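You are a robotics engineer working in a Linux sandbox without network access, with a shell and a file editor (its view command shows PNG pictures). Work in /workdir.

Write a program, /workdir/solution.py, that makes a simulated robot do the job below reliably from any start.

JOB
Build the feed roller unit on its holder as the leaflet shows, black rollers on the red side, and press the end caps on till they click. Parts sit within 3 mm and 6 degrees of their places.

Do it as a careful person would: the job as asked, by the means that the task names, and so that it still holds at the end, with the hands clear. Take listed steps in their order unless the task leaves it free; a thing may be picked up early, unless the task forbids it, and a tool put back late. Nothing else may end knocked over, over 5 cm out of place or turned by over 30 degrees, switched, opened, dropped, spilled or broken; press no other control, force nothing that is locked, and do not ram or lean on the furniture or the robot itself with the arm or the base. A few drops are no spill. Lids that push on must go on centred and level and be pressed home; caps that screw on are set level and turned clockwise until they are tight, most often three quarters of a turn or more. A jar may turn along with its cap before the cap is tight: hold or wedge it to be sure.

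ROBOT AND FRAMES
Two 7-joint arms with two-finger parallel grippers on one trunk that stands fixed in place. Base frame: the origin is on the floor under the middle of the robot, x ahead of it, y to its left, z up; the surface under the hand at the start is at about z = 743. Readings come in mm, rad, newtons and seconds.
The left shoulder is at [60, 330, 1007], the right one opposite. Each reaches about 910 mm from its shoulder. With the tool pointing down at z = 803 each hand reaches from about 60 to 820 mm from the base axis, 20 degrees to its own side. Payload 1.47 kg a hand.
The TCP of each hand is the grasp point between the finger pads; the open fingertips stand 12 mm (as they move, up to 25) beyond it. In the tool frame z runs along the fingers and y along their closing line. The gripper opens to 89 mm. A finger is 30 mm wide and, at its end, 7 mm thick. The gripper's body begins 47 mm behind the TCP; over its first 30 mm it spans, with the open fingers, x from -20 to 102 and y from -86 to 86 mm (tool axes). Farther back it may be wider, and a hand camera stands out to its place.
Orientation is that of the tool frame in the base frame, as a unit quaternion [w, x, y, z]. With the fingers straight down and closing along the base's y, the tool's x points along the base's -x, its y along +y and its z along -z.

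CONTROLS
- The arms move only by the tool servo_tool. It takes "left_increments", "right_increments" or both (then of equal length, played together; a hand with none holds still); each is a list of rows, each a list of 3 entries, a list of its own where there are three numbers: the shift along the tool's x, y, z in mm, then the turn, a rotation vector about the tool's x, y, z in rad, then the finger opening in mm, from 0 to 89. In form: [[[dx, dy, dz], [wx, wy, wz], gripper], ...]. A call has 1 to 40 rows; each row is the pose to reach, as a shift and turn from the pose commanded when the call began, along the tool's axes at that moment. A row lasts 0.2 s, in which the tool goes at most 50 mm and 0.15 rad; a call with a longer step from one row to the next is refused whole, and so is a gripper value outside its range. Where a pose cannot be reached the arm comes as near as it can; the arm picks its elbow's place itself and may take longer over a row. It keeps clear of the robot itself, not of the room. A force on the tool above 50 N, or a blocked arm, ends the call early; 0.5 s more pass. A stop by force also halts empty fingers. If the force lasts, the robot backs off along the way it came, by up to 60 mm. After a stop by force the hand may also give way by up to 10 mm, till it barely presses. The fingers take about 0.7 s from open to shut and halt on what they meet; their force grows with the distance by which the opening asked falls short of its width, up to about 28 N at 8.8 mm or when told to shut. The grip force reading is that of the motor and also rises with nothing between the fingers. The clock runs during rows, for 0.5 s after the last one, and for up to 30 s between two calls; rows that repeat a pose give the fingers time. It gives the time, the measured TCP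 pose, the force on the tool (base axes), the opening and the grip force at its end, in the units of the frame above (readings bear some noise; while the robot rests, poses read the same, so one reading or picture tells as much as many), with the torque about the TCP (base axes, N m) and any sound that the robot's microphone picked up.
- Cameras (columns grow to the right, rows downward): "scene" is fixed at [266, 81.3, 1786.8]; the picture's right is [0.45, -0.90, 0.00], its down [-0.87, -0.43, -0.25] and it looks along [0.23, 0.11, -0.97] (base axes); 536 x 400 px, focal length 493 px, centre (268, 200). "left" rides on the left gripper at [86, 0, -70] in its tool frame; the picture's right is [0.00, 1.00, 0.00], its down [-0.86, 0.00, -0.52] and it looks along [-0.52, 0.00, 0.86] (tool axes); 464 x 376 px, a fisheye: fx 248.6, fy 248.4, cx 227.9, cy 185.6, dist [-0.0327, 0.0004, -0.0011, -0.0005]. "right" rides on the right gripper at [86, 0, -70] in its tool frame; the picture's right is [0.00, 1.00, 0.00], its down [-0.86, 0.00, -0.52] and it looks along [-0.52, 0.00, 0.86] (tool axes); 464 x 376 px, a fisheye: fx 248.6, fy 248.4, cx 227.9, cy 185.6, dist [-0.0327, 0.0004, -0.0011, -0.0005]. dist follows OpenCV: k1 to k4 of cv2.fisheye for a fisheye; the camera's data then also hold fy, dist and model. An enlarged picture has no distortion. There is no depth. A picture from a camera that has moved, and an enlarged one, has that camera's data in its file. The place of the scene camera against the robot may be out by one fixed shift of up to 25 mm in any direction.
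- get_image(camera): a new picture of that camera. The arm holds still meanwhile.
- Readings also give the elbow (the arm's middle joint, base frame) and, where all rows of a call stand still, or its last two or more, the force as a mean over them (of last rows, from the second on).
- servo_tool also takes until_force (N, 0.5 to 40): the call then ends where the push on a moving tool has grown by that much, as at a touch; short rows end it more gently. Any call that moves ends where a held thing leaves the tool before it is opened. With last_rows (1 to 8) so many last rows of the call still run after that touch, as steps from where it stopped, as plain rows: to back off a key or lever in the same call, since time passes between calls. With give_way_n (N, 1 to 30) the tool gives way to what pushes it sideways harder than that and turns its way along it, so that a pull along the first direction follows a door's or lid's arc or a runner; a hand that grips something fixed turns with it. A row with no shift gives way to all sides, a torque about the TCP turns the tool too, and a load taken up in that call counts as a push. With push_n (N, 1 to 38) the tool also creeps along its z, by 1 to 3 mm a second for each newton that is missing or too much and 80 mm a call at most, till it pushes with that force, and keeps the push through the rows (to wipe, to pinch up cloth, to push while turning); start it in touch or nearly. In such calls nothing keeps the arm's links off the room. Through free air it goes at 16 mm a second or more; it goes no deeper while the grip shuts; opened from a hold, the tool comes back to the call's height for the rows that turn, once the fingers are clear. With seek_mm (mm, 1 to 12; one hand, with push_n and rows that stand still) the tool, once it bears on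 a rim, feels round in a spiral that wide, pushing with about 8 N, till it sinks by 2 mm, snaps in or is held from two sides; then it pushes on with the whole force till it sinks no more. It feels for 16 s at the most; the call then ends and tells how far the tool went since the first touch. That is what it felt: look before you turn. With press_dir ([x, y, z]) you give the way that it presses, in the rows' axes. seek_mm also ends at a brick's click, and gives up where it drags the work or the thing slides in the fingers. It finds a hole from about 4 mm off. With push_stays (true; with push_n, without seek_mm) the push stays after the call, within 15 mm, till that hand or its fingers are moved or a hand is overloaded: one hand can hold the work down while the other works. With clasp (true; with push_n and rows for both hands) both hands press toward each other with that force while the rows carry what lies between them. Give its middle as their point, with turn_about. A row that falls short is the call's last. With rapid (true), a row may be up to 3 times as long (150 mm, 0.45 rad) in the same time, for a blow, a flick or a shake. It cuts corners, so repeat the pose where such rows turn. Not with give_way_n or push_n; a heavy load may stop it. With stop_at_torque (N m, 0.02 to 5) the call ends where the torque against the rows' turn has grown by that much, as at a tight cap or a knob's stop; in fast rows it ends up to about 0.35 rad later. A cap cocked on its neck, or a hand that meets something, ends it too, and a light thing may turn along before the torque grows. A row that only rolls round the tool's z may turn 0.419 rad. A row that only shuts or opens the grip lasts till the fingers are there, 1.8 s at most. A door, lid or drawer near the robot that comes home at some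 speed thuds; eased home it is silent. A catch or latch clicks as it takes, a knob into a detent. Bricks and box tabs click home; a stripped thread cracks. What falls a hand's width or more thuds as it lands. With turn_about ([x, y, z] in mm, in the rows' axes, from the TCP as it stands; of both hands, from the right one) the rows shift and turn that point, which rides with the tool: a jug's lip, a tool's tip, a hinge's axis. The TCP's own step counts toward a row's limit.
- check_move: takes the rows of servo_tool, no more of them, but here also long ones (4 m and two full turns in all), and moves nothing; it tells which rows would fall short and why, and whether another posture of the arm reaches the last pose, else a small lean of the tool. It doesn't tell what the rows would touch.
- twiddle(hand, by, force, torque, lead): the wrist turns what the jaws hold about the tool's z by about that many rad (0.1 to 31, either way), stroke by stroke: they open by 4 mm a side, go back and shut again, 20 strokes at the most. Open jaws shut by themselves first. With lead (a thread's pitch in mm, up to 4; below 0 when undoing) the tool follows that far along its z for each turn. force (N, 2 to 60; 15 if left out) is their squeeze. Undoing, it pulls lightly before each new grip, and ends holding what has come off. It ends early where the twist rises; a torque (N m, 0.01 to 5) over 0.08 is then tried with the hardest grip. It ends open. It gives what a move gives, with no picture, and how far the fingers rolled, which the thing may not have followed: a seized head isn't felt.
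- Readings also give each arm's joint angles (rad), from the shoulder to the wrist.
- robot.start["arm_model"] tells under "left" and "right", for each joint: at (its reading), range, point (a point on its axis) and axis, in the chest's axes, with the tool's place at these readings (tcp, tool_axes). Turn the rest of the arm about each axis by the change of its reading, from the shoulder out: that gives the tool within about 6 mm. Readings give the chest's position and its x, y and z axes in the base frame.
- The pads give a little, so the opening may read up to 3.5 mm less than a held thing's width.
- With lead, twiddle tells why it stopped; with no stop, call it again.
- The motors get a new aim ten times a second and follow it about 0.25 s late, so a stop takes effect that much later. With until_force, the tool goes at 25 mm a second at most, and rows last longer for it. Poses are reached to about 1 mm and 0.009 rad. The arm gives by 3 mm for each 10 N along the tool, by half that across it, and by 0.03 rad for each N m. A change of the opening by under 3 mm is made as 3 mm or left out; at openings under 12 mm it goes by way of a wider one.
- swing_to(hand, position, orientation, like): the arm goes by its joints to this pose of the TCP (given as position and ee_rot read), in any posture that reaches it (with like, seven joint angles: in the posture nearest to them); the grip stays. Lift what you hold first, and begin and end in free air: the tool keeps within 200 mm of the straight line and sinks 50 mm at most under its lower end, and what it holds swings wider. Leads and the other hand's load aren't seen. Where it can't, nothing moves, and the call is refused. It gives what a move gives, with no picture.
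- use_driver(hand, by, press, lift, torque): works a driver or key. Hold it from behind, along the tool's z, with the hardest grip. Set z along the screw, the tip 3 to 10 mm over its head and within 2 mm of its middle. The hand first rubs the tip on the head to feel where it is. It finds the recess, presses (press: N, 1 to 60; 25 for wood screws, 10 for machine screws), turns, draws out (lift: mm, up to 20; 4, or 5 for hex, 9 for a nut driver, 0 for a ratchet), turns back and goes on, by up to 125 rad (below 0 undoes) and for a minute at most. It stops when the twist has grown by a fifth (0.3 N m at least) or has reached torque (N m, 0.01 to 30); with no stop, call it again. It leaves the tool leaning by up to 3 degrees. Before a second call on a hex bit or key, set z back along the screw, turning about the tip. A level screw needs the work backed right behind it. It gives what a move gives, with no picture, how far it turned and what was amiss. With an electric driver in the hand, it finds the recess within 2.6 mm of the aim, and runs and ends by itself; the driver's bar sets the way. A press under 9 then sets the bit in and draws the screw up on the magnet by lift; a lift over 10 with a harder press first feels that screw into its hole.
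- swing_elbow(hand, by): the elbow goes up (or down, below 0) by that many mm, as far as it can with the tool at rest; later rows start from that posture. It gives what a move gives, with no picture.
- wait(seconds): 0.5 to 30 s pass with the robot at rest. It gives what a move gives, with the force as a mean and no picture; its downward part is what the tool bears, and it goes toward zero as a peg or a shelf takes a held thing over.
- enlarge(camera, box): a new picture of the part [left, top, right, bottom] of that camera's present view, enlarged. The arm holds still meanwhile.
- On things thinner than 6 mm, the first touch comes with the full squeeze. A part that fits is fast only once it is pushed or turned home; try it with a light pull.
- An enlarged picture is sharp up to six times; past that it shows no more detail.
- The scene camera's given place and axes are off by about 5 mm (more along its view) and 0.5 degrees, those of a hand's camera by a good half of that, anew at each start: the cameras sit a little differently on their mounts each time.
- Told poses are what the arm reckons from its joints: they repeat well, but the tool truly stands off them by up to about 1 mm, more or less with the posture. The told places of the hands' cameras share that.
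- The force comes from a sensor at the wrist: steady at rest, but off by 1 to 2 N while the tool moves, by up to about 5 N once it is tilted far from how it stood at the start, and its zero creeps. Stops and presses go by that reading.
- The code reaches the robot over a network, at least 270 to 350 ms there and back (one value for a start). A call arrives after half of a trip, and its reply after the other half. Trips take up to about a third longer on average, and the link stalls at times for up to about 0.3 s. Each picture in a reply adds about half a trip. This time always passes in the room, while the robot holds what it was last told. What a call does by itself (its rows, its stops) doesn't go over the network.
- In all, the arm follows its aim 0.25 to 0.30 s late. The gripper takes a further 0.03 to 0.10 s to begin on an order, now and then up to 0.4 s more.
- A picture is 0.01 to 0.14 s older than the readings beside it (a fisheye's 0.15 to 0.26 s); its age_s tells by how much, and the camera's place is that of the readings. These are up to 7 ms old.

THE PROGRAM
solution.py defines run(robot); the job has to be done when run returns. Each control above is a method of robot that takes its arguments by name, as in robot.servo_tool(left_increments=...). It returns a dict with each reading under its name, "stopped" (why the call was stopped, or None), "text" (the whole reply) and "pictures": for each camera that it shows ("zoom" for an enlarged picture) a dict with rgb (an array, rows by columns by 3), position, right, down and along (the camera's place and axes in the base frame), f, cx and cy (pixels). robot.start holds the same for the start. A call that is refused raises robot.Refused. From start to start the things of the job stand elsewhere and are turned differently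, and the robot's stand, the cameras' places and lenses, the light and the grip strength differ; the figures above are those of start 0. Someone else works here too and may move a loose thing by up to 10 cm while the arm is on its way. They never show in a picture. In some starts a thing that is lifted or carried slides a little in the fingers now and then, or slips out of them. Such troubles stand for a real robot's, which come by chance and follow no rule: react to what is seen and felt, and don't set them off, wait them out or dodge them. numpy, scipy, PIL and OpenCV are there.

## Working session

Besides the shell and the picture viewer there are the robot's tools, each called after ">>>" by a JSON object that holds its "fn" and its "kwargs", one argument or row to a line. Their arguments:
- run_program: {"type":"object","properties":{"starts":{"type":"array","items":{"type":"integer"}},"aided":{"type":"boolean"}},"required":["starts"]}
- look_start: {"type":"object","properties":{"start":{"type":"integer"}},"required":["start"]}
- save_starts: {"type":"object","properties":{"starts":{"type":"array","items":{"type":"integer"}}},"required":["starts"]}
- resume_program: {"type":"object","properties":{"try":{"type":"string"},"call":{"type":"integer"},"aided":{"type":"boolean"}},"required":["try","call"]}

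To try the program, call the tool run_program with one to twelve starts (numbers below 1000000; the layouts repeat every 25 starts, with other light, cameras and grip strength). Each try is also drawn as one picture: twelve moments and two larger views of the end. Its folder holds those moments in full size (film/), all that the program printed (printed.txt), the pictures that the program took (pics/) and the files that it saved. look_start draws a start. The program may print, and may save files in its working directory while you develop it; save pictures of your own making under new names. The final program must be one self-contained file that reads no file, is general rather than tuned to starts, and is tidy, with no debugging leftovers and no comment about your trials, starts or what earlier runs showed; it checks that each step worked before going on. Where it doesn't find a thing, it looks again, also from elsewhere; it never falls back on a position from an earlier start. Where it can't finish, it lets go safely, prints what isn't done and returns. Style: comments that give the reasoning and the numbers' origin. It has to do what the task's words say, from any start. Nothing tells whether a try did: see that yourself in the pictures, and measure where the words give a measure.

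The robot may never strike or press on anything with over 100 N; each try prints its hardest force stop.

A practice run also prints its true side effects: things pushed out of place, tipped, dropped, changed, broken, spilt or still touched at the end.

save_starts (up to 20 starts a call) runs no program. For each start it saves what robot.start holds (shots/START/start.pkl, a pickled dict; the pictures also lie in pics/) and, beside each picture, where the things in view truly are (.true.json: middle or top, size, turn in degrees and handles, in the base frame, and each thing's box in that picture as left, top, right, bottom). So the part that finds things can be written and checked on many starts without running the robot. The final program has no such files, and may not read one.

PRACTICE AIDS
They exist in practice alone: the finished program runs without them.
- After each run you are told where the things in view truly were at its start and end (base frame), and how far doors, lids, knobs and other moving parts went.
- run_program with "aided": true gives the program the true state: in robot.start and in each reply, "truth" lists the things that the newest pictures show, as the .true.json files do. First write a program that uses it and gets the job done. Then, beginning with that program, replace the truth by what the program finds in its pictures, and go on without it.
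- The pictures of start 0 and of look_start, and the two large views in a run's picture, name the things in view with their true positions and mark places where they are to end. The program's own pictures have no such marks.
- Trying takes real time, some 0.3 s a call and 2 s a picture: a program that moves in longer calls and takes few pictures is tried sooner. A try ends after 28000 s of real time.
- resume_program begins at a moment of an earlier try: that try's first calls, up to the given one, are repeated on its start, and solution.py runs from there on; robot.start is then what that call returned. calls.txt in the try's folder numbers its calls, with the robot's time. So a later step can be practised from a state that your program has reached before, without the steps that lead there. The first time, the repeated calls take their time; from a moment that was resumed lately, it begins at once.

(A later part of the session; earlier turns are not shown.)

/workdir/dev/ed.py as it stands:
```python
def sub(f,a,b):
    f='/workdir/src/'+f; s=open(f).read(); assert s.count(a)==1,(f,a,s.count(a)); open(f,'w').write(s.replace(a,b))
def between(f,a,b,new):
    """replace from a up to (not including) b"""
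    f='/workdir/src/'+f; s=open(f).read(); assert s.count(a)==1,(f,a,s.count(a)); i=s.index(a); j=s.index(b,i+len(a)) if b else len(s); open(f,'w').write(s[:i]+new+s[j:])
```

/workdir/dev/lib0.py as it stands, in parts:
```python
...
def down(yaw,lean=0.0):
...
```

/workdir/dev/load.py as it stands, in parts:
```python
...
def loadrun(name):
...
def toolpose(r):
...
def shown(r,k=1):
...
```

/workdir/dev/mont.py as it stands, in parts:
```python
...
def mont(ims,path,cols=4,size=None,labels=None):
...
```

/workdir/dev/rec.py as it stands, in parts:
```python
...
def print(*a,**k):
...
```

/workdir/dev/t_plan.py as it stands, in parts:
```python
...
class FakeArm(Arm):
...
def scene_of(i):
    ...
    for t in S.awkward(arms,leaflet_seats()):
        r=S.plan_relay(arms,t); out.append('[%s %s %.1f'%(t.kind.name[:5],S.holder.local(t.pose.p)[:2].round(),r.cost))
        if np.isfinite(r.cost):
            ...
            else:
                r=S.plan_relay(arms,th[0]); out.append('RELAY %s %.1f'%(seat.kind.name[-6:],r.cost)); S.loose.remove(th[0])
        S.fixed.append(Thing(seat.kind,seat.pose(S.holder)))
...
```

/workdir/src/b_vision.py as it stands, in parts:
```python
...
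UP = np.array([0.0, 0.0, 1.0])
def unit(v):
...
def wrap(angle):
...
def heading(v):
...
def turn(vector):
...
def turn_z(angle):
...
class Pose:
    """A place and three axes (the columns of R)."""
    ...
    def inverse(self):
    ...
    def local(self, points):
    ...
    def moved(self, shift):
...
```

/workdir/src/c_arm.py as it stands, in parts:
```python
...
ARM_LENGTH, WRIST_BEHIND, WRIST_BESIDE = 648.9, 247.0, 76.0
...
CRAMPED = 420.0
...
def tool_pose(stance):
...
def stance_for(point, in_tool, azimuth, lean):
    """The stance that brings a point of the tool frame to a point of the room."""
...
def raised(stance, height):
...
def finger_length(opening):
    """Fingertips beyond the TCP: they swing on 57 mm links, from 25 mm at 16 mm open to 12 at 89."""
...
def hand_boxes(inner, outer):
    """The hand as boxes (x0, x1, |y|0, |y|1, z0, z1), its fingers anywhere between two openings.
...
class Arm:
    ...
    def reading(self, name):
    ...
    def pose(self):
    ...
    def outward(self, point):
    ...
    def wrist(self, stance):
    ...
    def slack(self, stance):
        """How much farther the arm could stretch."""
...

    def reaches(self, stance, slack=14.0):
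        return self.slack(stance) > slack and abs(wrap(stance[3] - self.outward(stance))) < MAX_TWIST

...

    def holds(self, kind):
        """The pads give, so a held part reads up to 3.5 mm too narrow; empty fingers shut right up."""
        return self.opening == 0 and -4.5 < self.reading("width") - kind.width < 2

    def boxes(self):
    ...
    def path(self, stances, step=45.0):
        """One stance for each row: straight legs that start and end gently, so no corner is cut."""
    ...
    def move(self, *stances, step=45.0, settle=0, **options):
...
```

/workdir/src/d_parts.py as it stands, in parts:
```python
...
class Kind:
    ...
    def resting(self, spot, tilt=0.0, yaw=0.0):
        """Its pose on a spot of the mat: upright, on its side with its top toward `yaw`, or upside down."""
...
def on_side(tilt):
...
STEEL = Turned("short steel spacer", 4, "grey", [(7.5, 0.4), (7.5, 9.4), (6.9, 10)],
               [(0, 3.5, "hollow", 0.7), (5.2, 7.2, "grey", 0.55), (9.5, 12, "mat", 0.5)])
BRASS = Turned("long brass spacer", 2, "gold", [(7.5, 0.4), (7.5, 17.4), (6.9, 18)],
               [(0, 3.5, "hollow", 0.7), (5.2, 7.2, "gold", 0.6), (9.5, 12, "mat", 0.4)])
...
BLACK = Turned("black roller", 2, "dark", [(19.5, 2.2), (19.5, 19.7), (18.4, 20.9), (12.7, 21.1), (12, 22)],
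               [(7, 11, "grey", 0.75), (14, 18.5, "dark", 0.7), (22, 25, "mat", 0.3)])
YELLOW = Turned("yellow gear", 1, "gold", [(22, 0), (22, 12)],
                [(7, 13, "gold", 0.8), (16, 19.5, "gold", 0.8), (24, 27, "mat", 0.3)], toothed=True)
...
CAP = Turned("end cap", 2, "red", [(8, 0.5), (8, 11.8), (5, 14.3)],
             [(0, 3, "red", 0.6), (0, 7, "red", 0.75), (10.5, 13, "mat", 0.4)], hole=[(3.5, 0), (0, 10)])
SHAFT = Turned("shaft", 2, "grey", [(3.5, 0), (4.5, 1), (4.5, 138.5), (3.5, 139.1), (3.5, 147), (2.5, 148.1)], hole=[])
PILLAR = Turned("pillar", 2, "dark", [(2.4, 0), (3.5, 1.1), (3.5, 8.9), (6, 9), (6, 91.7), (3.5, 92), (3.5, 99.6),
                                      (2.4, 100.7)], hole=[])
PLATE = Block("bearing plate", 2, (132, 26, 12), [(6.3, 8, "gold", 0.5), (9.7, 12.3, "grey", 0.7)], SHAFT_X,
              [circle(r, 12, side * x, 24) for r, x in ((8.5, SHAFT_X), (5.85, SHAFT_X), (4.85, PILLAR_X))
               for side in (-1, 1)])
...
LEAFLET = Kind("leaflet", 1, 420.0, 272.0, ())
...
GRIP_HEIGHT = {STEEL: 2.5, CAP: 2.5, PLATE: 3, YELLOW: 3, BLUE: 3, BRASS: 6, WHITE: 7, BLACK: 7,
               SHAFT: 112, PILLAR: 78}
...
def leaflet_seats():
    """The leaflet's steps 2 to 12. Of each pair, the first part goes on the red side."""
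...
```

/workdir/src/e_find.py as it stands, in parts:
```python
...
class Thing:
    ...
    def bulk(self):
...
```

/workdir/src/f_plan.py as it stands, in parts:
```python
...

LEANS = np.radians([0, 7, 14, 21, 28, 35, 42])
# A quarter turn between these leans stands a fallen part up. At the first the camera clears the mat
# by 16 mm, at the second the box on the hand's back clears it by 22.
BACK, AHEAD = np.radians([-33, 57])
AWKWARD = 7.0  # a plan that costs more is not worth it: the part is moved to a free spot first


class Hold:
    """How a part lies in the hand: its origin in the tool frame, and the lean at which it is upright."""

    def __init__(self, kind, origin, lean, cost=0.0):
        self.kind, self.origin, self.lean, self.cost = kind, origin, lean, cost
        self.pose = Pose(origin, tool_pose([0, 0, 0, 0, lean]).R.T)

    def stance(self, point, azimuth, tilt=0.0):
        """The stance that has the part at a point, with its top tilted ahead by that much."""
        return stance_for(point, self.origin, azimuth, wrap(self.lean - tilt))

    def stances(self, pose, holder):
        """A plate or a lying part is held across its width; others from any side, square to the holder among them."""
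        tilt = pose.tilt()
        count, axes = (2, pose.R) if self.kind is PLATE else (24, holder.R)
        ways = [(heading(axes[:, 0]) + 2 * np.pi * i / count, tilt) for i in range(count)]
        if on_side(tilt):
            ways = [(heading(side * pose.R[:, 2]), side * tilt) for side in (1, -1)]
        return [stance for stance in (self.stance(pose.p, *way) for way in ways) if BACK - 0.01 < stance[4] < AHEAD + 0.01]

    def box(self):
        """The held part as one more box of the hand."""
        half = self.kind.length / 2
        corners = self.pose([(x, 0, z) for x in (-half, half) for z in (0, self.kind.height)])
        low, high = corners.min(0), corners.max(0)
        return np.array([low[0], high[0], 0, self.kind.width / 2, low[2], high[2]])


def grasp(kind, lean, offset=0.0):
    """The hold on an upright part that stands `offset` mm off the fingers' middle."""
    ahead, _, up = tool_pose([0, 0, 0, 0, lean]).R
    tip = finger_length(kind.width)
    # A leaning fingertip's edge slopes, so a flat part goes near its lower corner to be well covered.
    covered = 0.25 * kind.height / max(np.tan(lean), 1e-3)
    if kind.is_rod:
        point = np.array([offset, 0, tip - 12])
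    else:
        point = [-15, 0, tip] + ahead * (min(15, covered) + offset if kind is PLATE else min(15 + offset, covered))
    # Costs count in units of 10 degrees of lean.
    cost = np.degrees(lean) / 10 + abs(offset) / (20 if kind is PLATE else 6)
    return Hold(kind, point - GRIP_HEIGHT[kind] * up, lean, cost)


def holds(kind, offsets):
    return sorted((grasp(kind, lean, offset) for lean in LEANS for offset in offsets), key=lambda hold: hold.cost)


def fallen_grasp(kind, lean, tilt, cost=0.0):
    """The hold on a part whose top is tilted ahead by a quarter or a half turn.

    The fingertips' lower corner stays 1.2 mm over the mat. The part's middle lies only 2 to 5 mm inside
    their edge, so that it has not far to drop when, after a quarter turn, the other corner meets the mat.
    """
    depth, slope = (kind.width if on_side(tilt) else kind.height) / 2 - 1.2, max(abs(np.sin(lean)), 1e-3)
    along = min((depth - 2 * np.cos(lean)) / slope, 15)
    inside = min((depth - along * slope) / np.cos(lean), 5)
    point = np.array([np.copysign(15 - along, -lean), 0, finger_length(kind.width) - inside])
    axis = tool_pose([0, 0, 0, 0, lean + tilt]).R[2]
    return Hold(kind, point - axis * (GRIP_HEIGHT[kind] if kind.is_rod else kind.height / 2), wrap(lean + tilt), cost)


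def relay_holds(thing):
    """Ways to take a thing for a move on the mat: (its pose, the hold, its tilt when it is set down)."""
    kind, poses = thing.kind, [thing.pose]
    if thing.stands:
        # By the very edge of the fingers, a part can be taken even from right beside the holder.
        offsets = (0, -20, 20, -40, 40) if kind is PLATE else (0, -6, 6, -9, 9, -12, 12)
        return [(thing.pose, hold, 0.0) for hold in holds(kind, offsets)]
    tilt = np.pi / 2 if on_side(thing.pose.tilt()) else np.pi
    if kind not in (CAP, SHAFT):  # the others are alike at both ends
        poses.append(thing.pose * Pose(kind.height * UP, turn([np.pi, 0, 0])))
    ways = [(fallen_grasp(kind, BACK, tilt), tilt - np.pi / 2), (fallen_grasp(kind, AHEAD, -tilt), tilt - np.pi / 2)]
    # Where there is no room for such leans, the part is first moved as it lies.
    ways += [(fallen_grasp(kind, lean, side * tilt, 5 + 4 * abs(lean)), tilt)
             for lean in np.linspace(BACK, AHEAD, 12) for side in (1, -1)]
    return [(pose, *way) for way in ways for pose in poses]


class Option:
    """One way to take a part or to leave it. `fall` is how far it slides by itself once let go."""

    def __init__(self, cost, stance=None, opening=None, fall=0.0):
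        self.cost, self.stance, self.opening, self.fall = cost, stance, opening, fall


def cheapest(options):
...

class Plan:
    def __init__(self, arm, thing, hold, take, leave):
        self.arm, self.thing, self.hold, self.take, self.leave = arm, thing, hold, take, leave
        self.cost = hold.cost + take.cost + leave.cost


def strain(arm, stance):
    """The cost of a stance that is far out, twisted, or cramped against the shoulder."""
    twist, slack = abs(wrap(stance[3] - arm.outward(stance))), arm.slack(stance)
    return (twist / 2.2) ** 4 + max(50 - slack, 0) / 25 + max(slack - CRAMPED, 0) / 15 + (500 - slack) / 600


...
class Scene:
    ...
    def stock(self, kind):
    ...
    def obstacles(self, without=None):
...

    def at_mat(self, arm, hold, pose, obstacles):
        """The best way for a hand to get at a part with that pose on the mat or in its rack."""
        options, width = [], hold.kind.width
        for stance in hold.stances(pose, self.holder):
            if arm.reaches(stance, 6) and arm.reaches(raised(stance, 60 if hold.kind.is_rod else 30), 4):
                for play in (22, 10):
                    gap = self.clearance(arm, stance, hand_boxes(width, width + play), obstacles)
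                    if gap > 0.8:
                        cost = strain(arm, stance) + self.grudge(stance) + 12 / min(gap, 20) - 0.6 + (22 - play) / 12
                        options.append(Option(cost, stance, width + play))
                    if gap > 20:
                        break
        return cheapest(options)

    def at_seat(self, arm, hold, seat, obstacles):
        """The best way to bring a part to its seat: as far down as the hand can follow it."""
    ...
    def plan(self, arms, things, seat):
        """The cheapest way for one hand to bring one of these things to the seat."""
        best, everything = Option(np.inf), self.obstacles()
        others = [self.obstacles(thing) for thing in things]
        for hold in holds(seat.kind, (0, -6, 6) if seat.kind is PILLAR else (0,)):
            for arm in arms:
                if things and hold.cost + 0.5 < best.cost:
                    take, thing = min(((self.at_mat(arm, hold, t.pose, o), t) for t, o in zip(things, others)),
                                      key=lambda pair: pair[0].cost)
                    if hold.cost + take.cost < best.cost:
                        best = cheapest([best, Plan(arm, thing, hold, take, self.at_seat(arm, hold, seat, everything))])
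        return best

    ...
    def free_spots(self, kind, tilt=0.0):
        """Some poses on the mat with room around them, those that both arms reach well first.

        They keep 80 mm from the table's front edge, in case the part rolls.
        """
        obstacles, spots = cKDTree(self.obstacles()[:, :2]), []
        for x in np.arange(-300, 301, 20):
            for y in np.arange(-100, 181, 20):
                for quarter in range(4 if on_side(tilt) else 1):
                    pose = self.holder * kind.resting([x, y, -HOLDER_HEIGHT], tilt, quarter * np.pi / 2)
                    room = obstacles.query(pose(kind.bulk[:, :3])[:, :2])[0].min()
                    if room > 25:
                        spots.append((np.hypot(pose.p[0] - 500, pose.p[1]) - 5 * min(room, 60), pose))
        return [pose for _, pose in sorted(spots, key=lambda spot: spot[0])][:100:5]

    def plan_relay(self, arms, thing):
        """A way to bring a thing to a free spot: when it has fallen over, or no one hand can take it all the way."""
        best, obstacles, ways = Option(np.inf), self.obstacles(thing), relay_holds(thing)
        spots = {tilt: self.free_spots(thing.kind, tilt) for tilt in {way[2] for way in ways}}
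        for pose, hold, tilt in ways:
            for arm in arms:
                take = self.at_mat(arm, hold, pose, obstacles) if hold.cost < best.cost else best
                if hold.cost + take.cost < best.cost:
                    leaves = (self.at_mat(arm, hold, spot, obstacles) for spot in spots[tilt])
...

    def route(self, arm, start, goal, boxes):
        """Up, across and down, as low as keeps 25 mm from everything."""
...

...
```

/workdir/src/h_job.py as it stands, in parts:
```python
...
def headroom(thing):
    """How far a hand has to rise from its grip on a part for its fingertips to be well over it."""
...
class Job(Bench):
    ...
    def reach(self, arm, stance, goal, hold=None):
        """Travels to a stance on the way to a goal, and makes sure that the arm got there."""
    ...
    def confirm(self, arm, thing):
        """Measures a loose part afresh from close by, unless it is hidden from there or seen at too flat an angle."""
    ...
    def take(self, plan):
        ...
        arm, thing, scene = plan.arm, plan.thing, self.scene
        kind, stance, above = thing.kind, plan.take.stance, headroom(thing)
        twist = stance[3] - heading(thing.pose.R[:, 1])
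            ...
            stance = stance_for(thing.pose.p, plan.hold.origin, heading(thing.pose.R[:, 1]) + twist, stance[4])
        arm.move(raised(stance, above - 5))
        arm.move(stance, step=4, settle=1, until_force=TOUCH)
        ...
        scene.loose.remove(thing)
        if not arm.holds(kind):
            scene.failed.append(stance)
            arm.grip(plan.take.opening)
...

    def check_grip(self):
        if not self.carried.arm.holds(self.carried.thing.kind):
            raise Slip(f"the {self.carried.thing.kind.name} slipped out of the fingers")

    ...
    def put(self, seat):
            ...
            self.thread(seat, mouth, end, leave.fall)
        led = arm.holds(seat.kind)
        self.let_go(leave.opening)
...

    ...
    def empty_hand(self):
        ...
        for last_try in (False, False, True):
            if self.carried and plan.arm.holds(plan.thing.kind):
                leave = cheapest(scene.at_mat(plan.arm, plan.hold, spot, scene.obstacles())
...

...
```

```bash
cd /workdir/dev && cat > t_joint.py <<'E'
from t_plan import *
m=pickle.load(open('/workdir/shots/0/start.pkl','rb'))['arm_model']['right']
def fk(q):
    T=Pose()
    for qi,a,p,ax in zip(q,m['at'],m['point'],m['axis']):
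        R=turn(np.array(ax)*(qi-a)); T=T*Pose(np.array(p)-R@p,R)
    return (T*Pose(m['tcp'],np.array(m['tool_axes']).T)).moved([0,0,1007])
def ik(T,q):
    def f(x):
        d=fk(np.r_[x[:2],0,x[2:]]).inverse()*T; return np.r_[d.p/300,Rotation.from_matrix(d.R).as_rotvec()]
    r=least_squares(f,np.delete(q,2)); return np.r_[r.x[:2],0,r.x[2:]],r.cost
if __name__=='__main__':
  A=FakeArm('right',None)
  for lean,z in ((57,760),(45,765),(-33,770),(-45,880)):
    for dist in (450,550,650):
        out=[]
        for tw in (0,45,90,135):
            q=np.array([0,0,0,2,0,1.2,0.])
            for t in np.linspace(0,1,5): q,c=ik(tool_pose([60+dist,-330,z,np.radians(tw)*t,0]),q)
            for t in np.linspace(0,1,8): st=np.array([60+dist,-330,z,np.radians(tw),np.radians(lean)*t]); q,c=ik(tool_pose(st),q)
            out.append('s%3d %s'%(A.slack(st),np.round(q[[1,3,4,5,6]],1)) if c<1e-6 else '-')
        print(lean,dist,*out)
  seen=set()
  for d in sorted(glob.glob('/workdir/runs/013*')):
    for r in loadrun(d.split('/')[-1])['rec']:
        if 'fallen' in r['tag']:
            T=toolpose(r); A=FakeArm(r['hand'],None); az=heading(T.R[:,1])+np.pi/2; st=np.r_[T.p,az,np.arctan2(T.R[2,0],-T.R[2,2])]
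            key=(d,round(az,1))
            if st[4]>0.9 and key not in seen: seen.add(key); print(r['hand'][0],'tw%d s%d'%(-A.sign*np.degrees(wrap(az-A.outward(st))),A.slack(st)),np.round(r['read'][r['hand']+'_joint angles'],1),round(r['read'][r['hand']+'_elbow'][2]))
E
python3 t_joint.py | sed 's/  */ /g'
```

```text
57 450 s381 [ 0.8 2.7 0. -1.3 0. ] s360 [ 0.4 2.5 1.8 0.9 -2.8] s214 [ 0.6 2. 1. 1.2 -2.7] s 82 [ 0.9 1.4 0.4 1.7 -2.8]
57 550 s299 [ 0.8 2.4 0. -1.1 0. ] s269 [ 0.6 2.2 1.8 0.8 -2.6] s124 [ 0.9 1.6 1. 1.3 -2.5] -
57 650 s210 [ 0.9 2.1 0. -0.8 0. ] s176 [ 0.8 1.8 1.7 0.8 -2.4] s 32 [ 1.2 1. 0.9 1.5 -2.2] -
45 450 s396 [ 0.5 2.8 0. -0.9 0. ] s360 [ 0.3 2.5 1.7 0.6 -2.6] s236 [ 0.5 2.1 0.9 1. -2.5] s122 [ 0.7 1.6 0.4 1.5 -2.8]
45 550 s305 [ 0.6 2.4 0. -0.7 0. ] s266 [ 0.5 2.1 1.6 0.6 -2.4] s143 [ 0.7 1.7 0.9 1.1 -2.4] s 25 [ 1.1 0.9 0.4 1.7 -2.6]
45 650 s210 [ 0.8 2.1 0. -0.5 0. ] s170 [ 0.7 1.8 1.4 0.6 -2.1] s 47 [ 1.1 1.1 0.8 1.3 -2.2] -
-33 450 s127 [0.7 1.7 0. 1.4 0. ] s163 [ 0.6 1.8 -0.3 1.2 -0.4] s253 [ 0.4 2.2 -0.8 0.9 -0.7] s350 [ 0.3 2.4 -1.5 0.4 -0.9]
-33 550 s 28 [1.1 1. 0. 1.7 0. ] s 65 [ 0.9 1.3 -0.3 1.4 -0.5] s157 [ 0.6 1.8 -0.7 1. -0.9] s253 [ 0.5 2.1 -1.3 0.4 -1.2]
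-33 650 - - s 60 [ 1. 1.2 -0.6 1.1 -1.1] s155 [ 0.7 1.7 -1. 0.5 -1.4]
-45 450 s 69 [0.7 1.3 0. 1.9 0. ] s115 [ 0.6 1.6 -0.4 1.7 -0.5] s235 [ 0.2 2.1 -0.8 1.2 -0.8] s370 [-0.1 2.5 -1.4 0.6 -1. ]
-45 550 - s 19 [ 1. 0.9 -0.4 1.9 -0.6] s142 [ 0.5 1.7 -0.8 1.3 -0.9] s275 [ 0.2 2.2 -1.3 0.6 -1.1]
-45 650 - - s 47 [ 0.9 1.1 -0.8 1.4 -1.1] s177 [ 0.5 1.8 -1.2 0.6 -1.3]
l tw-19 s250 [-1.3 -0.7 2.1 2.2 -0. -0.4 0.7] 1207
l tw-39 s402 [-0.7 -0.9 1.6 2.8 0.1 -0.1 1.2] 1182
l tw-44 s342 [-0.7 -1. 1.7 2.6 0.3 0.1 1. ] 1162
r tw-18 s345 [-1.2 -1.1 1.6 2.5 -0.7 -0.7 1.6] 1149
l tw-17 s450 [ 0.2 0.2 1. 2.8 0.9 -1. -0.3] 1285
l tw61 s216 [ 0.4 0.4 -0.1 2. 1.3 1.1 -2.2] 1260
r tw29 s454 [ 1.1 -0.3 -0.7 2.7 1.9 0.4 -2.5] 1297
r tw9 s460 [ 2.1 -0.7 -1.5 3. 0.4 -0.9 -0.9] 1226
l tw19 s217 [ 1.2 0.5 -0.4 1.9 2. 0.4 -2.1] 1249
r tw-36 s247 [-0.9 -1.1 1.9 2.1 1.1 0.1 0.2] 1123
r tw-43 s428 [-0.7 -1.3 1.6 2.8 1.1 0.4 0.5] 1071
```

```bash
cd /workdir && cp -r src tmp/src_014 && PYTHONPATH=dev python3 - <<'E'
from ed import *
between('f_plan.py','LEANS = ','def grasp(','''LEANS = np.radians([0, 7, 14, 21, 28, 35, 42])
AWKWARD = 7.0  # a plan that costs more is not worth it: the part is moved to a free spot first


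class Hold:
    """How a part lies in the hand: its origin in the tool frame, and the lean at which it is upright."""

    def __init__(self, kind, origin, lean, cost=0.0):
        self.kind, self.origin, self.lean, self.cost = kind, origin, lean, cost
        self.pose = Pose(origin, tool_pose([0, 0, 0, 0, lean]).R.T)
        self.narrowest = self.width = kind.width

    def stance(self, point, azimuth, tilt=0.0):
        """The stance that has the part at a point, with its top tilted ahead by that much."""
        return stance_for(point, self.origin, azimuth, wrap(self.lean - tilt))

    def stances(self, pose, holder):
        """A plate or a lying part is held across its width; others from any side, square to the holder among them."""
        kind, tilt = self.kind, pose.tilt()
        if on_side(tilt):
            ends = [(pose.p, pose.R[:, 2])]
            if kind not in (CAP, SHAFT):  # the others are alike at both ends
                ends.append((pose([0, 0, kind.height]), -pose.R[:, 2]))
            return [self.stance(foot, heading(side * axis), side * tilt) for foot, axis in ends for side in (1, -1)]
        count, axes = (2, pose.R) if kind is PLATE else (24, holder.R)
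        return [self.stance(pose.p, heading(axes[:, 0]) + 2 * np.pi * i / count, tilt) for i in range(count)]

    def box(self):
        """The held part as one more box of the hand."""
        half = self.kind.length / 2
        corners = self.pose([(x, 0, z) for x in (-half, half) for z in (0, self.kind.height)])
        low, high = corners.min(0), corners.max(0)
        return np.array([low[0], high[0], 0, self.width / 2, low[2], high[2]])


class Pinch(Hold):
    """A hold just to move a fallen part as it lies: at any `skew` to its axis, and `offset` mm off its middle."""

    def __init__(self, kind, tilt, lean, skew, offset):
        # The part's middle has to lie 2 mm inside the fingertips' sloping edge.
        covered = (axis_depth(kind, tilt) * np.cos(lean) - 2) / max(np.sin(lean), 1e-3)
        ahead = min(15, covered) + offset if kind.is_rod else min(15 + offset, covered)
        self.narrowest = min(kind.width, kind.height)
        corner = [-15, 0, finger_length(self.narrowest)]
        stance = stance_for(turn_z(skew) @ [-ahead, 0, MAT_GAP], corner, skew, lean)
        self.pose = tool_pose(stance).inverse() * kind.resting(np.zeros(3), tilt)
        self.kind, self.origin, self.lean, self.skew = kind, self.pose.p, lean, skew
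        end_on = abs(self.pose.R[1, 2])
        across = np.sqrt(max(1 - end_on ** 2, 0))
        self.width = kind.width * across + kind.height * end_on
        self.cost = 5 + np.degrees(lean) / 10 + abs(offset) / (20 if kind.is_rod else 6) + 5 * across * end_on

    def stances(self, pose, holder):
        return [self.stance(pose.p, heading(pose.R[:, 1]) - np.pi / 2 + self.skew)]


''')
between('f_plan.py','def holds(kind, offsets):','class Option:','''def holds(kind, offsets):
    return [grasp(kind, lean, offset) for lean in LEANS for offset in offsets]


def axis_depth(kind, tilt):
    """How far the fingertips can reach below a fallen part's middle."""
    return (kind.width if on_side(tilt) else kind.height) / 2 - MAT_GAP


def turning_holds(kind, tilt):
    """Holds on a fallen part from which the hand can tilt it a quarter turn toward upright.

    Between leans of -33 and 57 degrees the camera and the hand's back clear the mat by 16 mm. A rod lifts
    the hand higher, and is turned toward the camera, which must see its foot.
    """
    found = []
    for lean in np.radians([45, 57, 33] if kind.is_rod else [57, -33]):
        # The part's middle lies only 2 to 5 mm inside the fingertips' edge, so that it has not far
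        # to drop when, after the turn, their other corner meets the mat.
        depth, slope = axis_depth(kind, tilt), abs(np.sin(lean))
        along = min((depth - 2 * np.cos(lean)) / slope, 15)
        inside = min((depth - along * slope) / np.cos(lean), 5)
        point = np.array([np.copysign(15 - along, -lean), 0, finger_length(kind.width) - inside])
        upright = wrap(lean - np.copysign(tilt, lean))
        axis = tool_pose([0, 0, 0, 0, upright]).R[2]
        found.append(Hold(kind, point - axis * (GRIP_HEIGHT[kind] if kind.is_rod else kind.height / 2), upright))
    return found


def relay_holds(thing):
    """Ways to take a thing for a move on the mat, each with the thing's tilt when it is set down."""
    kind = thing.kind
    # By the very edge of the fingers, a part can be taken even from right beside the holder.
    offsets = (0, -20, 20, -40, 40) if kind is PLATE else (0, -6, 6, -9, 9, -12, 12)
    if thing.stands:
        return [(hold, 0.0) for hold in holds(kind, offsets)]
    tilt, skews = np.pi / 2 if on_side(thing.pose.tilt()) else np.pi, np.radians(np.arange(0, 360, 15))
    if kind.is_rod:
        offsets, skews = np.linspace(-1, 1, 7) * (kind.height / 2 - 15), (0, np.pi)
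    ways = [(Pinch(kind, tilt, lean, skew, offset), tilt) for lean in LEANS for skew in skews for offset in offsets]
    return ways if kind.is_rod else ways + [(hold, tilt - np.pi / 2) for hold in turning_holds(kind, tilt)]


''')
sub('f_plan.py','LEANS = np.radians([0, 7, 14, 21, 28, 35, 42])\n','LEANS = np.radians([0, 7, 14, 21, 28, 35, 42])\nMAT_GAP = 1.2  # the fingertips keep this far from the mat: a little more than the arm\'s error\n')
sub('f_plan.py','''    """The cost of a stance that is far out, twisted, or cramped against the shoulder."""
    twist, slack = abs(wrap(stance[3] - arm.outward(stance))), arm.slack(stance)
    return (twist / 2.2) ** 4 + max(50 - slack, 0) / 25 + max(slack - CRAMPED, 0) / 15 + (500 - slack) / 600
''','''    """The cost of a stance that is twisted, far out, cramped against the shoulder, or bent up at the wrist."""
    twist, slack = abs(wrap(stance[3] - arm.outward(stance))), arm.slack(stance)
    return ((twist / 2.2) ** 4 + max(50 - slack, 0) / 25 + (500 - slack) / 600 + max(slack - CRAMPED, 0) / 15
            + 5 * max(-arm.bend(stance), 0))
''')
sub('c_arm.py','''    def reaches(self''','''    def bend(self, stance):
        """How far the tool points below the forearm's line, with the elbow on top. Below 0 the arm has to wind up."""
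        span, axis = self.wrist(stance) - self.shoulder, tool_pose(stance).R[:, 2]
        slope = np.arcsin(unit(span)[2]) - np.arccos(min(np.linalg.norm(span) / ARM_LENGTH, 1))
        return np.sin(slope) * axis[:2] @ unit(span[:2]) - np.cos(slope) * axis[2]

    def reaches(self''')
sub('c_arm.py','''    def holds(self, kind):
        """The pads give, so a held part reads up to 3.5 mm too narrow; empty fingers shut right up."""
        return self.opening == 0 and -4.5 < self.reading("width") - kind.width < 2
''','''    def holds(self, hold):
        """The pads give, so a held part reads up to 3.5 mm too narrow; empty fingers shut right up."""
        return self.opening == 0 and hold.narrowest - 4.5 < self.reading("width") < hold.width + 2
''')
sub('f_plan.py','''        options, width = [], hold.kind.width
        for stance in hold.stances(pose, self.holder):
            if arm.reaches(stance, 6) and arm.reaches(raised(stance, 60 if hold.kind.is_rod else 30), 4):
''','''        options, width, lift = [], hold.width, 60 if hold.kind.is_rod else 30
        for stance in hold.stances(pose, self.holder):
            if self.clears_mat(stance) and arm.reaches(stance, 6) and arm.reaches(raised(stance, lift), 4):
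''')
sub('f_plan.py','''    def at_mat(self''','''    def clears_mat(self, stance):
        """Whether all of the hand but its fingers stays 8 mm over the mat."""
        boxes, up = hand_boxes(16, 16)[2:], tool_pose(stance).R[2]
        return stance[2] + np.minimum(boxes[:, 0::2] * up, boxes[:, 1::2] * up).sum(1).min() > self.table + 8

    def at_mat(self''')
E
cat > dev/t_rodseat.py <<'E'
from t_plan import *
for i in range(25):
    S,arms=scene_of(i); out=[]
    for seat in leaflet_seats():
        if seat.kind.is_rod:
            if seat.kind is PILLAR: S.loose=[t for t in S.loose if t.kind is not SHAFT]
            out.append(' '.join(a.side[0]+','.join('%.0f'%S.at_seat(a,h,seat,S.obstacles()).cost for h in turning_holds(seat.kind,np.pi/2)) for a in arms).replace('inf','-'))
        S.fixed.append(Thing(seat.kind,seat.pose(S.holder)))
    print(i,S.holder.p[:2].round(),' | '.join(out))
E
cd dev && python3 t_rodseat.py
```

```text
0 [556.  92.] l1,1,1 r1,1,1 | l1,1,1 r2,1,2 | l1,1,2 r-,-,- | l1,1,1 r1,1,1
1 [580.  63.] l1,1,1 r2,2,2 | l1,1,1 r2,1,2 | l1,1,1 r-,-,- | l2,1,3 r2,1,2
2 [681. -95.] l2,2,2 r2,2,2 | l2,2,2 r2,2,2 | l2,2,2 r-,3,- | l-,-,- r1,1,3
3 [599.  99.] l1,1,1 r2,2,2 | l1,1,1 r2,2,2 | l1,1,1 r-,-,- | l1,1,2 r2,2,2
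4 [ 664. -192.] l3,3,2 r1,1,1 | l3,4,2 r1,1,1 | l2,3,2 r2,1,2 | l-,-,- r1,1,1
5 [ 619. -108.] l2,2,2 r1,1,1 | l2,2,2 r1,1,1 | l2,2,2 r2,1,2 | l-,-,- r1,1,1
6 [627. 138.] l1,1,1 r2,2,2 | l1,1,1 r2,2,2 | l1,1,1 r-,-,- | l2,1,2 r2,2,2
7 [649.  62.] l1,1,1 r2,2,2 | l1,1,1 r2,2,2 | l1,1,1 r-,-,- | l-,-,- r2,2,2
8 [ 583. -160.] l2,2,2 r1,1,1 | l2,2,2 r1,1,1 | l2,2,2 r1,1,1 | l-,-,- r1,1,1
9 [562. -84.] l1,1,1 r1,1,1 | l1,1,1 r1,1,1 | l1,1,1 r1,1,- | l-,-,- r1,1,1
10 [634. -45.] l2,2,2 r1,1,1 | l2,2,2 r1,1,1 | l1,1,2 r-,3,- | l-,-,- r1,1,1
11 [ 659. -150.] l2,2,2 r1,1,1 | l3,3,2 r1,1,1 | l2,2,2 r3,2,- | l-,-,- r1,1,1
12 [631.  -2.] l1,1,1 r1,2,1 | l1,1,1 r1,1,1 | l1,1,2 r-,3,- | l-,-,- r1,1,1
13 [ 570. -100.] l1,1,1 r1,1,1 | l2,2,2 r1,1,1 | l2,2,2 r1,1,1 | l-,-,- r1,1,1
14 [582.  -9.] l1,1,1 r1,1,1 | l1,1,1 r1,1,1 | l1,1,1 r2,2,3 | l-,2,- r1,1,1
15 [672. -47.] l2,2,2 r2,2,2 | l2,2,2 r1,1,1 | l2,2,2 r-,-,- | l-,-,- r1,1,1
16 [ 566. -113.] l1,1,1 r1,1,1 | l2,2,2 r1,1,1 | l1,1,2 r1,1,1 | l-,-,- r1,1,1
17 [642.  68.] l1,1,1 r2,2,2 | l1,1,1 r2,2,2 | l1,1,1 r-,-,- | l-,-,- r2,2,2
18 [623.  24.] l1,1,1 r1,1,1 | l2,2,2 r2,2,2 | l2,2,2 r2,2,2 | l-,-,- r1,1,2
19 [ 645. -273.] l4,-,3 r1,1,1 | l-,-,- r1,1,1 | l3,-,2 r1,1,2 | l-,-,- r1,1,1
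20 [613. -38.] l1,1,1 r1,1,1 | l2,2,2 r2,1,2 | l2,2,2 r2,2,2 | l-,-,- r1,1,1
21 [483.  59.] l1,1,1 r1,1,1 | l1,1,1 r1,1,1 | l1,1,1 r2,1,- | l1,1,1 r1,1,1
22 [620. -21.] l1,1,1 r1,1,1 | l2,2,2 r1,1,1 | l1,1,2 r-,-,- | l-,3,- r2,1,2
23 [620.  60.] l1,1,1 r2,2,2 | l1,1,1 r2,2,2 | l1,1,1 r-,-,- | l-,3,- r1,1,2
24 [688.  -1.] l2,2,2 r2,2,2 | l2,2,2 r3,2,2 | l2,2,2 r-,-,- | l-,-,- r2,2,-
```

```bash
cd /workdir && PYTHONPATH=dev python3 - <<'E'
from ed import *
sub('f_plan.py','''        for hold in holds(seat.kind, (0, -6, 6) if seat.kind is PILLAR else (0,)):
''','''        ways = holds(seat.kind, (0, -6, 6) if seat.kind is PILLAR else (0,))
        # A rod hardly stands on its own, so a fallen one goes straight from the mat into its hole.
        for hold in by_cost(ways + turning_holds(seat.kind, np.pi / 2) if seat.kind.is_rod else ways):
''')
sub('f_plan.py','''        found.append(Hold(kind, point - axis * (GRIP_HEIGHT[kind] if kind.is_rod else kind.height / 2), upright))
''','''        height, cost = (GRIP_HEIGHT[kind], 10.0) if kind.is_rod else (kind.height / 2, 0.0)
        found.append(Hold(kind, point - height * axis, upright, cost))
''')
sub('f_plan.py','''class Plan:''','''def by_cost(options):
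    return sorted(options, key=lambda option: option.cost)


class Plan:''')
between('f_plan.py','def relay_holds(thing):','class Option:','''def relay_holds(thing):
    """Ways to take a thing for a move on the mat, by the tilt that it has when it is set down."""
    kind = thing.kind
    # By the very edge of the fingers, a part can be taken even from right beside the holder.
    offsets = (0, -20, 20, -40, 40) if kind is PLATE else (0, -6, 6, -9, 9, -12, 12)
    if thing.stands:
        return {0.0: holds(kind, offsets)}
    tilt, skews = np.pi / 2 if on_side(thing.pose.tilt()) else np.pi, np.radians(np.arange(0, 360, 15))
    if kind.is_rod:
        offsets, skews = np.linspace(-1, 1, 7) * (kind.height / 2 - 15), (0, np.pi)
    pinches = [Pinch(kind, tilt, lean, skew, offset) for lean in LEANS for skew in skews for offset in offsets]
    return {tilt: pinches} if kind.is_rod else {tilt - np.pi / 2: turning_holds(kind, tilt), tilt: pinches}


''')
sub('f_plan.py',"key=lambda spot: spot[0])][:100:5]","key=lambda spot: spot[0])][:400 if on_side(tilt) else 100:5]")
between('f_plan.py','    def plan_relay(','    def route(','''    def plan_relay(self, arms, thing, seat):
        """A way to bring a thing to a free spot: when it has fallen over, or no one hand can take it to its seat."""
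        best, kind, obstacles = Option(np.inf), thing.kind, self.obstacles(thing)
        for tilt, ways in relay_holds(thing).items():
            spots = self.free_spots(kind, tilt)
            if tilt:  # it has yet to be turned from there
                turners = [(arm, hold) for arm in arms for hold in turning_holds(kind, tilt)
                           if not kind.is_rod or np.isfinite(self.at_seat(arm, hold, seat, obstacles).cost)]
                spots = [spot for spot in spots if any(self.at_mat(*t, spot, obstacles).cost < 2 for t in turners)]
            for hold in by_cost(ways):
                for arm in arms:
                    take = self.at_mat(arm, hold, thing.pose, obstacles) if hold.cost + 0.5 < best.cost else best
                    if hold.cost + take.cost < best.cost:
                        leaves = (self.at_mat(arm, hold, spot, obstacles) for spot in spots)
                        leave = next((option for option in leaves if option.cost < 2), Option(np.inf))
                        best = cheapest([best, Plan(arm, thing, hold, take, leave)])
        return best

''')
E
cat > dev/t_fall.py <<'E'
from t_plan import *
rng=np.random.default_rng(int(sys.argv[1])); bad=0; T=[]
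for n in range(int(sys.argv[2])):
    i=rng.integers(25); S,arms=scene_of(i)
    k=[STEEL,BRASS,CAP,CAP,SHAFT,PILLAR,BLACK,YELLOW][n%8]; tilt=np.pi if n%8==3 else np.pi/2
    seats=leaflet_seats(); j=rng.choice([j for j,s in enumerate(seats) if s.kind is k]); seat=seats[j]
    S.fixed+=[Thing(s.kind,s.pose(S.holder)) for s in seats[:j]]
    for s in seats[:j+1]:
        if S.stock(s.kind): S.loose.remove(S.stock(s.kind)[0])
    O=S.obstacles(); ob=cKDTree(O[:,:2]); near=rng.random()<0.7
    while True:
        xy=[rng.uniform(-250,250),rng.uniform(-140,200)]
        t=Thing(k,S.holder*k.resting([*xy,-26],tilt,rng.uniform(0,6.28))); b=t.bulk()
        g=(ob.query(b[:,:2])[0]-b[:,3]).min()
        inside=any((np.abs(o.pose.local(b[:,:3])[:,:2])<[o.kind.length/2,o.kind.width/2]).all(1).any() for o in S.fixed+S.loose if o.kind is not LEAFLET)
        if not inside and (1<g<4 if near else g>4): break
    S.loose.append(t); t0=time.time(); out=[]; ok=False
    d=lambda s:'%d/%d'%(np.degrees(wrap(s[3]-r.arm.outward(s))),np.degrees(s[4]))
    for j in range(5):
        if t.stands: ok=True; break
        if k.is_rod:
            r=S.plan(arms,[t],seat)
            if r.cost<20: out.append('SEAT %s %s>%s %.1f'%(r.arm.side[0],d(r.take.stance),d(r.leave.stance),r.cost)); ok=True; break
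        r=S.plan_relay(arms,t,seat)
        if not np.isfinite(r.cost): out.append('NONE'); break
        out.append('%s %s>%s %.1f'%(r.arm.side[0],d(r.take.stance),d(r.leave.stance),r.cost)+(' k%d'%np.degrees(r.hold.skew) if isinstance(r.hold,Pinch) else ''))
        t.pose=tool_pose(r.leave.stance)*r.hold.pose
    bad+=not ok; T.append(time.time()-t0)
    if not ok or '-v' in sys.argv: print(i,seat.name[5:20],np.round(xy),'gap %.0f yaw %d'%(g,np.degrees(heading(S.holder.R.T@t.pose.R[:,2]))),'%.0fs'%T[-1],' ; '.join(out),flush=True)
print('bad',bad,'max time %.0f mean %.1f'%(max(T),np.mean(T)))
E
sed -i 's/S.plan_relay(arms,t);/S.plan_relay(arms,t,None);/; s/S.plan_relay(arms,th\[0\])/S.plan_relay(arms,th[0],seat)/' dev/t_plan.py
cd dev && (python3 t_fall.py 1 16 -v & timeout 500 python3 t_fall.py 2 120 > ../tmp/o2.txt; wait; cat ../tmp/o2.txt)
```

```text
11 8: short steel  [-178.  183.] gap 110 yaw -90 2s r 89/0>39/0 6.1 k270 ; r -50/0>45/0 6.0 k180 ; r -44/0>39/0 6.0 k90 ; l -68/0>14/0 6.2 k270 ; l 14/0>-68/0 6.2 k270
21 6: long brass s [127.  43.] gap 34 yaw -124 0s l 54/57>-67/-32 2.0
11 12: end cap on  [ 46. -52.] gap 1 yaw -57 3s NONE
14 12: end cap on  [  7. -51.] gap 4 yaw 140 6s NONE
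15 2: shaft on the [114. -96.] gap 1 yaw 0 0s l 45/20>-61/20 10.1 k180 ; SEAT l -64/32>-117/-56 12.4
16 9: pillar on th [ 246. -126.] gap 41 yaw -62 0s SEAT r -14/32>-98/-56 12.2
19 7: black roller [107.  90.] gap 44 yaw 12 0s r 137/-32>59/57 2.3
21 11: yellow gear [204. 117.] gap 116 yaw -75 1s l -9/-32>53/57 1.1
14 4: short steel  [-66.  51.] gap 2 yaw 90 5s l 37/0>-21/0 11.7 k300 ; r 49/0>-32/0 6.0 k90 ; r 57/0>-41/0 6.0 k180 ; r -41/0>57/0 6.0 k180 ; r 57/0>-41/0 6.0 k180
20 6: long brass s [218.  61.] gap 36 yaw 164 1s l 112/-32>-68/56 1.7
21 12: end cap on  [-171.  -72.] gap 4 yaw -22 4s l -47/0>35/0 10.9 k75 ; r 64/57>64/-32 0.9
0 12: end cap on  [-141.   64.] gap 61 yaw 171 2s r -85/-32>58/57 1.3 ; r 55/-32>-55/57 1.7
15 2: shaft on the [168. 177.] gap 2 yaw 180 0s l -80/20>-50/20 19.5 k0 ; SEAT r 59/45>-98/-45 11.9
11 9: pillar on th [176. -89.] gap 2 yaw 0 0s l -8/27>-76/27 10.1 k180 ; SEAT r 38/32>-99/-56 11.9
18 7: black roller [228. -74.] gap 3 yaw -104 1s l 134/0>47/0 8.8 k270 ; r 59/-32>-52/57 1.3
16 11: yellow gear [ 10. 173.] gap 123 yaw 9 1s l 55/57>-72/-32 1.1
bad 4 max time 6 mean 1.7
20 4: short steel  [ -6. 184.] gap 2 yaw 0 5s l 0/0>70/0 11.6 k300 ; l 39/0>31/0 5.9 k270 ; l 31/0>39/0 5.9 k270 ; l 39/0>31/0 5.9 k270 ; l 31/0>39/0 5.9 k270
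13 12: end cap on  [-64. -52.] gap 4 yaw 8 5s NONE
11 8: short steel  [107.  -6.] gap 2 yaw -90 5s r 31/6>-20/6 13.1 k29 ; l -68/0>14/0 6.2 k270 ; l 14/0>-68/0 6.2 k270 ; l -68/0>14/0 6.2 k270 ; l 14/0>-68/0 6.2 k270
8 12: end cap on  [ 84. -23.] gap 2 yaw 77 5s NONE
3 8: short steel  [-99. 194.] gap 1 yaw -180 4s r -30/0>69/0 10.1 k180 ; r -21/0>-20/0 5.9 k90 ; r -20/0>-21/0 5.9 k90 ; r -21/0>-20/0 5.9 k90 ; r -20/0>-21/0 5.9 k90
22 6: long brass s [-89. -26.] gap 3 yaw 52 4s NONE
19 12: end cap on  [-84.   0.] gap 1 yaw -36 3s NONE
22 4: short steel  [203.  10.] gap 4 yaw 180 3s l -13/0>122/0 10.1 k180 ; r 47/0>-51/0 6.1 k180 ; r -51/0>47/0 6.1 k180 ; r 47/0>-51/0 6.1 k180 ; r -51/0>47/0 6.1 k180
22 4: short steel  [-177.  -54.] gap 3 yaw 180 5s r -90/6>-88/6 17.0 k45 ; r 47/0>-51/0 6.1 k180 ; r -51/0>47/0 6.1 k180 ; r 47/0>-51/0 6.1 k180 ; r -51/0>47/0 6.1 k180
2 8: short steel  [-43. 199.] gap 53 yaw -90 2s r 55/0>-40/0 6.0 k0 ; l -57/0>25/0 6.1 k270 ; l 25/0>-57/0 6.1 k270 ; l -57/0>25/0 6.1 k270 ; l 25/0>-57/0 6.1 k270
8 12: end cap on  [-17. -51.] gap 3 yaw 81 4s NONE
11 4: short steel  [-218.  101.] gap 67 yaw -90 3s r 3/0>-50/0 6.0 k0 ; r 39/0>-43/0 6.1 k90 ; r 46/0>-50/0 6.2 k180 ; r -50/0>43/0 6.1 k180 ; l 27/0>111/0 6.8 k90
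8 12: end cap on  [-85. -30.] gap 3 yaw -111 4s NONE
13 9: pillar on th [228. -52.] gap 2 yaw 165 1s NONE
11 4: short steel  [92. 67.] gap 4 yaw -90 5s r -48/0>-49/0 11.3 k0 ; r 39/0>-43/0 6.1 k90 ; r 46/0>-50/0 6.2 k180 ; r -50/0>43/0 6.1 k180 ; l 27/0>111/0 6.8 k90
4 8: short steel  [-94. -19.] gap 1 yaw 127 3s NONE
18 8: short steel  [-108.    8.] gap 2 yaw 0 6s r 30/6>64/6 13.8 k0 ; l -42/0>-42/0 5.8 k180 ; l -42/0>-42/0 5.8 k180 ; l -42/0>-42/0 5.8 k180 ; l -42/0>-42/0 5.8 k180
0 12: end cap on  [-89. -34.] gap 4 yaw 41 5s NONE
23 12: end cap on  [-37. -51.] gap 4 yaw -31 5s NONE
1 8: short steel  [-86. -39.] gap 3 yaw 90 7s r -77/0>87/0 13.1 k300 ; l 55/0>-51/0 5.9 k180 ; l -51/0>55/0 5.9 k180 ; l 55/0>-51/0 5.9 k180 ; l -51/0>55/0 5.9 k180
0 12: end cap on  [70. 51.] gap 3 yaw -178 5s NONE
1 8: short steel  [120.  54.] gap 2 yaw 90 5s l 57/0>-20/0 10.7 k105 ; l 55/0>-51/0 5.9 k180 ; l -51/0>55/0 5.9 k180 ; l 55/0>-51/0 5.9 k180 ; l -51/0>55/0 5.9 k180
3 12: end cap on  [86. 15.] gap 2 yaw -97 4s NONE
8 9: pillar on th [-211. -127.] gap 3 yaw -167 1s NONE
21 8: short steel  [-138.   -9.] gap 32 yaw 90 3s r -85/0>57/0 6.7 k270 ; r -32/0>69/0 5.8 k180 ; r 69/0>-32/0 5.8 k180 ; r -32/0>69/0 5.8 k180 ; r 69/0>-32/0 5.8 k180
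15 12: end cap on  [-245. -133.] gap 4 yaw 127 1s NONE
13 8: short steel  [-216. -137.] gap 3 yaw -147 2s NONE
12 12: end cap on  [-88.  -2.] gap 1 yaw 115 5s NONE
17 8: short steel  [-84.  14.] gap 2 yaw 84 3s NONE
bad 29 max time 7 mean 2.0
```

```bash
cd /workdir && PYTHONPATH=dev python3 - <<'E'
from ed import *
between('f_plan.py','    def clears_mat(','    def at_mat(','''    def clears_mat(self, stance):
        """Whether the hand behind the fingers stays 8 mm over the mat, or over the fingertips that meet it first."""
        boxes, up = hand_boxes(16, 16), tool_pose(stance).R[2]
        lows = stance[2] + np.minimum(boxes[:, 0::2] * up, boxes[:, 1::2] * up).sum(1)
        return lows[2:].min() > min(self.table, lows[0]) + 8

''')
between('f_plan.py',"        # The part's middle has to lie 2 mm","        self.pose = tool_pose(stance).inverse()",'''        self.narrowest = min(kind.width, kind.height)
        # The part's middle has to lie 2 mm inside the fingertips' edge.
        point = on_fingertips(self.narrowest, lean, axis_depth(kind, tilt) - 2 / np.cos(lean), offset, kind.is_rod)
        stance = stance_for(MAT_GAP * UP, point, skew, lean)
''')
sub('f_plan.py',"self.cost = 5 + np.degrees(lean) / 10 + abs(offset) / (20 if kind.is_rod else 6) + 5 * across * end_on","self.cost = 5 + hold_cost(lean, offset, kind.is_rod) + 5 * across * end_on")
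between('f_plan.py','def grasp(','def axis_depth(','''def on_fingertips(opening, lean, rise, offset, is_long):
    """A point of the tool frame, level with the fingertips' lower corner and `offset` mm off their middle.

    A leaning fingertip's edge slopes, so the point moves toward that corner till the edge is at most `rise` above it.
    """
    side, covered = np.copysign(1, lean), rise / max(abs(np.tan(lean)), 1e-3)
    along = min(15, covered) + offset if is_long else min(15 + offset, covered)
    return [-15 * side, 0, finger_length(opening)] + side * along * tool_pose([0, 0, 0, 0, lean]).R[0]


def hold_cost(lean, offset, is_long):
    """Costs count in units of 10 degrees of lean."""
    return abs(np.degrees(lean)) / 10 + abs(offset) / (20 if is_long else 6)


def grasp(kind, lean, offset):
    """The hold on an upright part that stands `offset` mm off the fingers' middle."""
    if kind.is_rod:
        point = np.array([offset, 0, finger_length(kind.width) - 12])
    else:
        point = on_fingertips(kind.width, lean, kind.height / 4, offset, kind is PLATE)
    up = tool_pose([0, 0, 0, 0, lean]).R[2]
    return Hold(kind, point - GRIP_HEIGHT[kind] * up, lean, hold_cost(lean, offset, kind is PLATE))


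''')
sub('f_plan.py',"        return {0.0: holds(kind, offsets)}","        return {0.0: [grasp(kind, lean, offset) for lean in leans for offset in offsets]}")
sub('f_plan.py',"    kind = thing.kind\n    # By the very edge","    kind, leans = thing.kind, np.r_[LEANS, -LEANS[1:5]]\n    # By the very edge")
sub('f_plan.py',"for lean in LEANS for skew in skews","for lean in leans for skew in skews")
sub('f_plan.py',"        ways = holds(seat.kind, (0, -6, 6) if seat.kind is PILLAR else (0,))\n","        offsets = (0, -6, 6) if seat.kind is PILLAR else (0,)\n        ways = [grasp(seat.kind, lean, offset) for lean in LEANS for offset in offsets]\n")
E
cd dev && (python3 t_fall.py 1 120 & timeout 550 python3 t_fall.py 2 120 > ../tmp/o2.txt; wait; cat ../tmp/o2.txt) | cut -c1-130
```

```text
11 12: end cap on  [ 46. -52.] gap 1 yaw -57 4s NONE
14 12: end cap on  [  7. -51.] gap 4 yaw 140 8s NONE
24 6: long brass s [-99. -23.] gap 2 yaw -118 3s NONE
4 12: end cap on  [ 143. -102.] gap 3 yaw -173 1s NONE
11 12: end cap on  [-87.  30.] gap 4 yaw 62 5s NONE
12 12: end cap on  [-85.  25.] gap 1 yaw 80 7s NONE
7 12: end cap on  [-33.  49.] gap 2 yaw -91 8s NONE
24 12: end cap on  [-23. -50.] gap 2 yaw 179 3s NONE
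23 9: pillar on th [ -76. -139.] gap 2 yaw -39 0s NONE
4 12: end cap on  [ 141. -125.] gap 3 yaw 80 1s NONE
4 12: end cap on  [ 34. -49.] gap 1 yaw -140 4s NONE
18 9: pillar on th [ 94. -52.] gap 3 yaw -4 1s NONE
bad 12 max time 8 mean 2.2
8 12: end cap on  [ 84. -23.] gap 2 yaw 77 8s NONE
22 6: long brass s [-89. -26.] gap 3 yaw 52 5s NONE
19 12: end cap on  [-84.   0.] gap 1 yaw -36 5s NONE
8 12: end cap on  [-85. -30.] gap 3 yaw -111 6s NONE
13 9: pillar on th [228. -52.] gap 2 yaw 165 1s NONE
4 8: short steel  [-94. -19.] gap 1 yaw 127 5s NONE
3 12: end cap on  [86. 15.] gap 2 yaw -97 6s NONE
8 9: pillar on th [-211. -127.] gap 3 yaw -167 1s NONE
15 12: end cap on  [-245. -133.] gap 4 yaw 127 2s NONE
13 8: short steel  [-216. -137.] gap 3 yaw -147 3s NONE
12 12: end cap on  [-88.  -2.] gap 1 yaw 115 7s NONE
17 8: short steel  [-84.  14.] gap 2 yaw 84 4s NONE
bad 12 max time 9 mean 2.4
```

```bash
cd /workdir && PYTHONPATH=dev python3 - <<'E'
from ed import *
between('h_job.py',"        kind, stance, above = thing.kind, plan.take.stance, headroom(thing)","        arm.move(raised(stance, above - 5))",'''        kind, stance, above, planned = thing.kind, plan.take.stance, headroom(thing), thing.pose
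        arm.opening = plan.take.opening
        for height in (above + (40 if kind.is_rod and thing.stands else 100), above):
            self.reach(arm, raised(stance, height), stance)
            self.confirm(arm, thing)
            change, (*place, azimuth, lean) = thing.pose * planned.inverse(), plan.take.stance
            stance = np.r_[change(place), azimuth + heading(change.R[:, 0]), lean]
''')
sub('h_job.py',"        if not arm.holds(kind):\n","        if not arm.holds(plan.hold):\n")
sub('h_job.py',"self.carried.arm.holds(self.carried.thing.kind)","self.carried.arm.holds(self.carried.hold)")
sub('h_job.py',"led = arm.holds(seat.kind)","led = arm.holds(plan.hold)")
sub('h_job.py',"plan.arm.holds(plan.thing.kind)","plan.arm.holds(plan.hold)")
E
python3 - <<'E'
import sys; sys.path.insert(0,'/workdir/dev')
from load import *
R=[]
for n in ['013_start10','013_start12','013_start13','013_start14','014_start32']:
    R+=[r for r in loadrun(n)['rec'] if r['tag'] in('stray shaft','pick shaft fallen') and r['show'] and r['show'][0][1].mean()>0.4]
print(len(R))
mont([shown(r) for r in R][:15],'/workdir/tmp/a.png',5,300,['%d %s'%(r['n'],r['tag']) for r in R][:15])
pickle.dump(R,open('/workdir/tmp/shafts.pkl','wb'))
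E
```

```text
50
```

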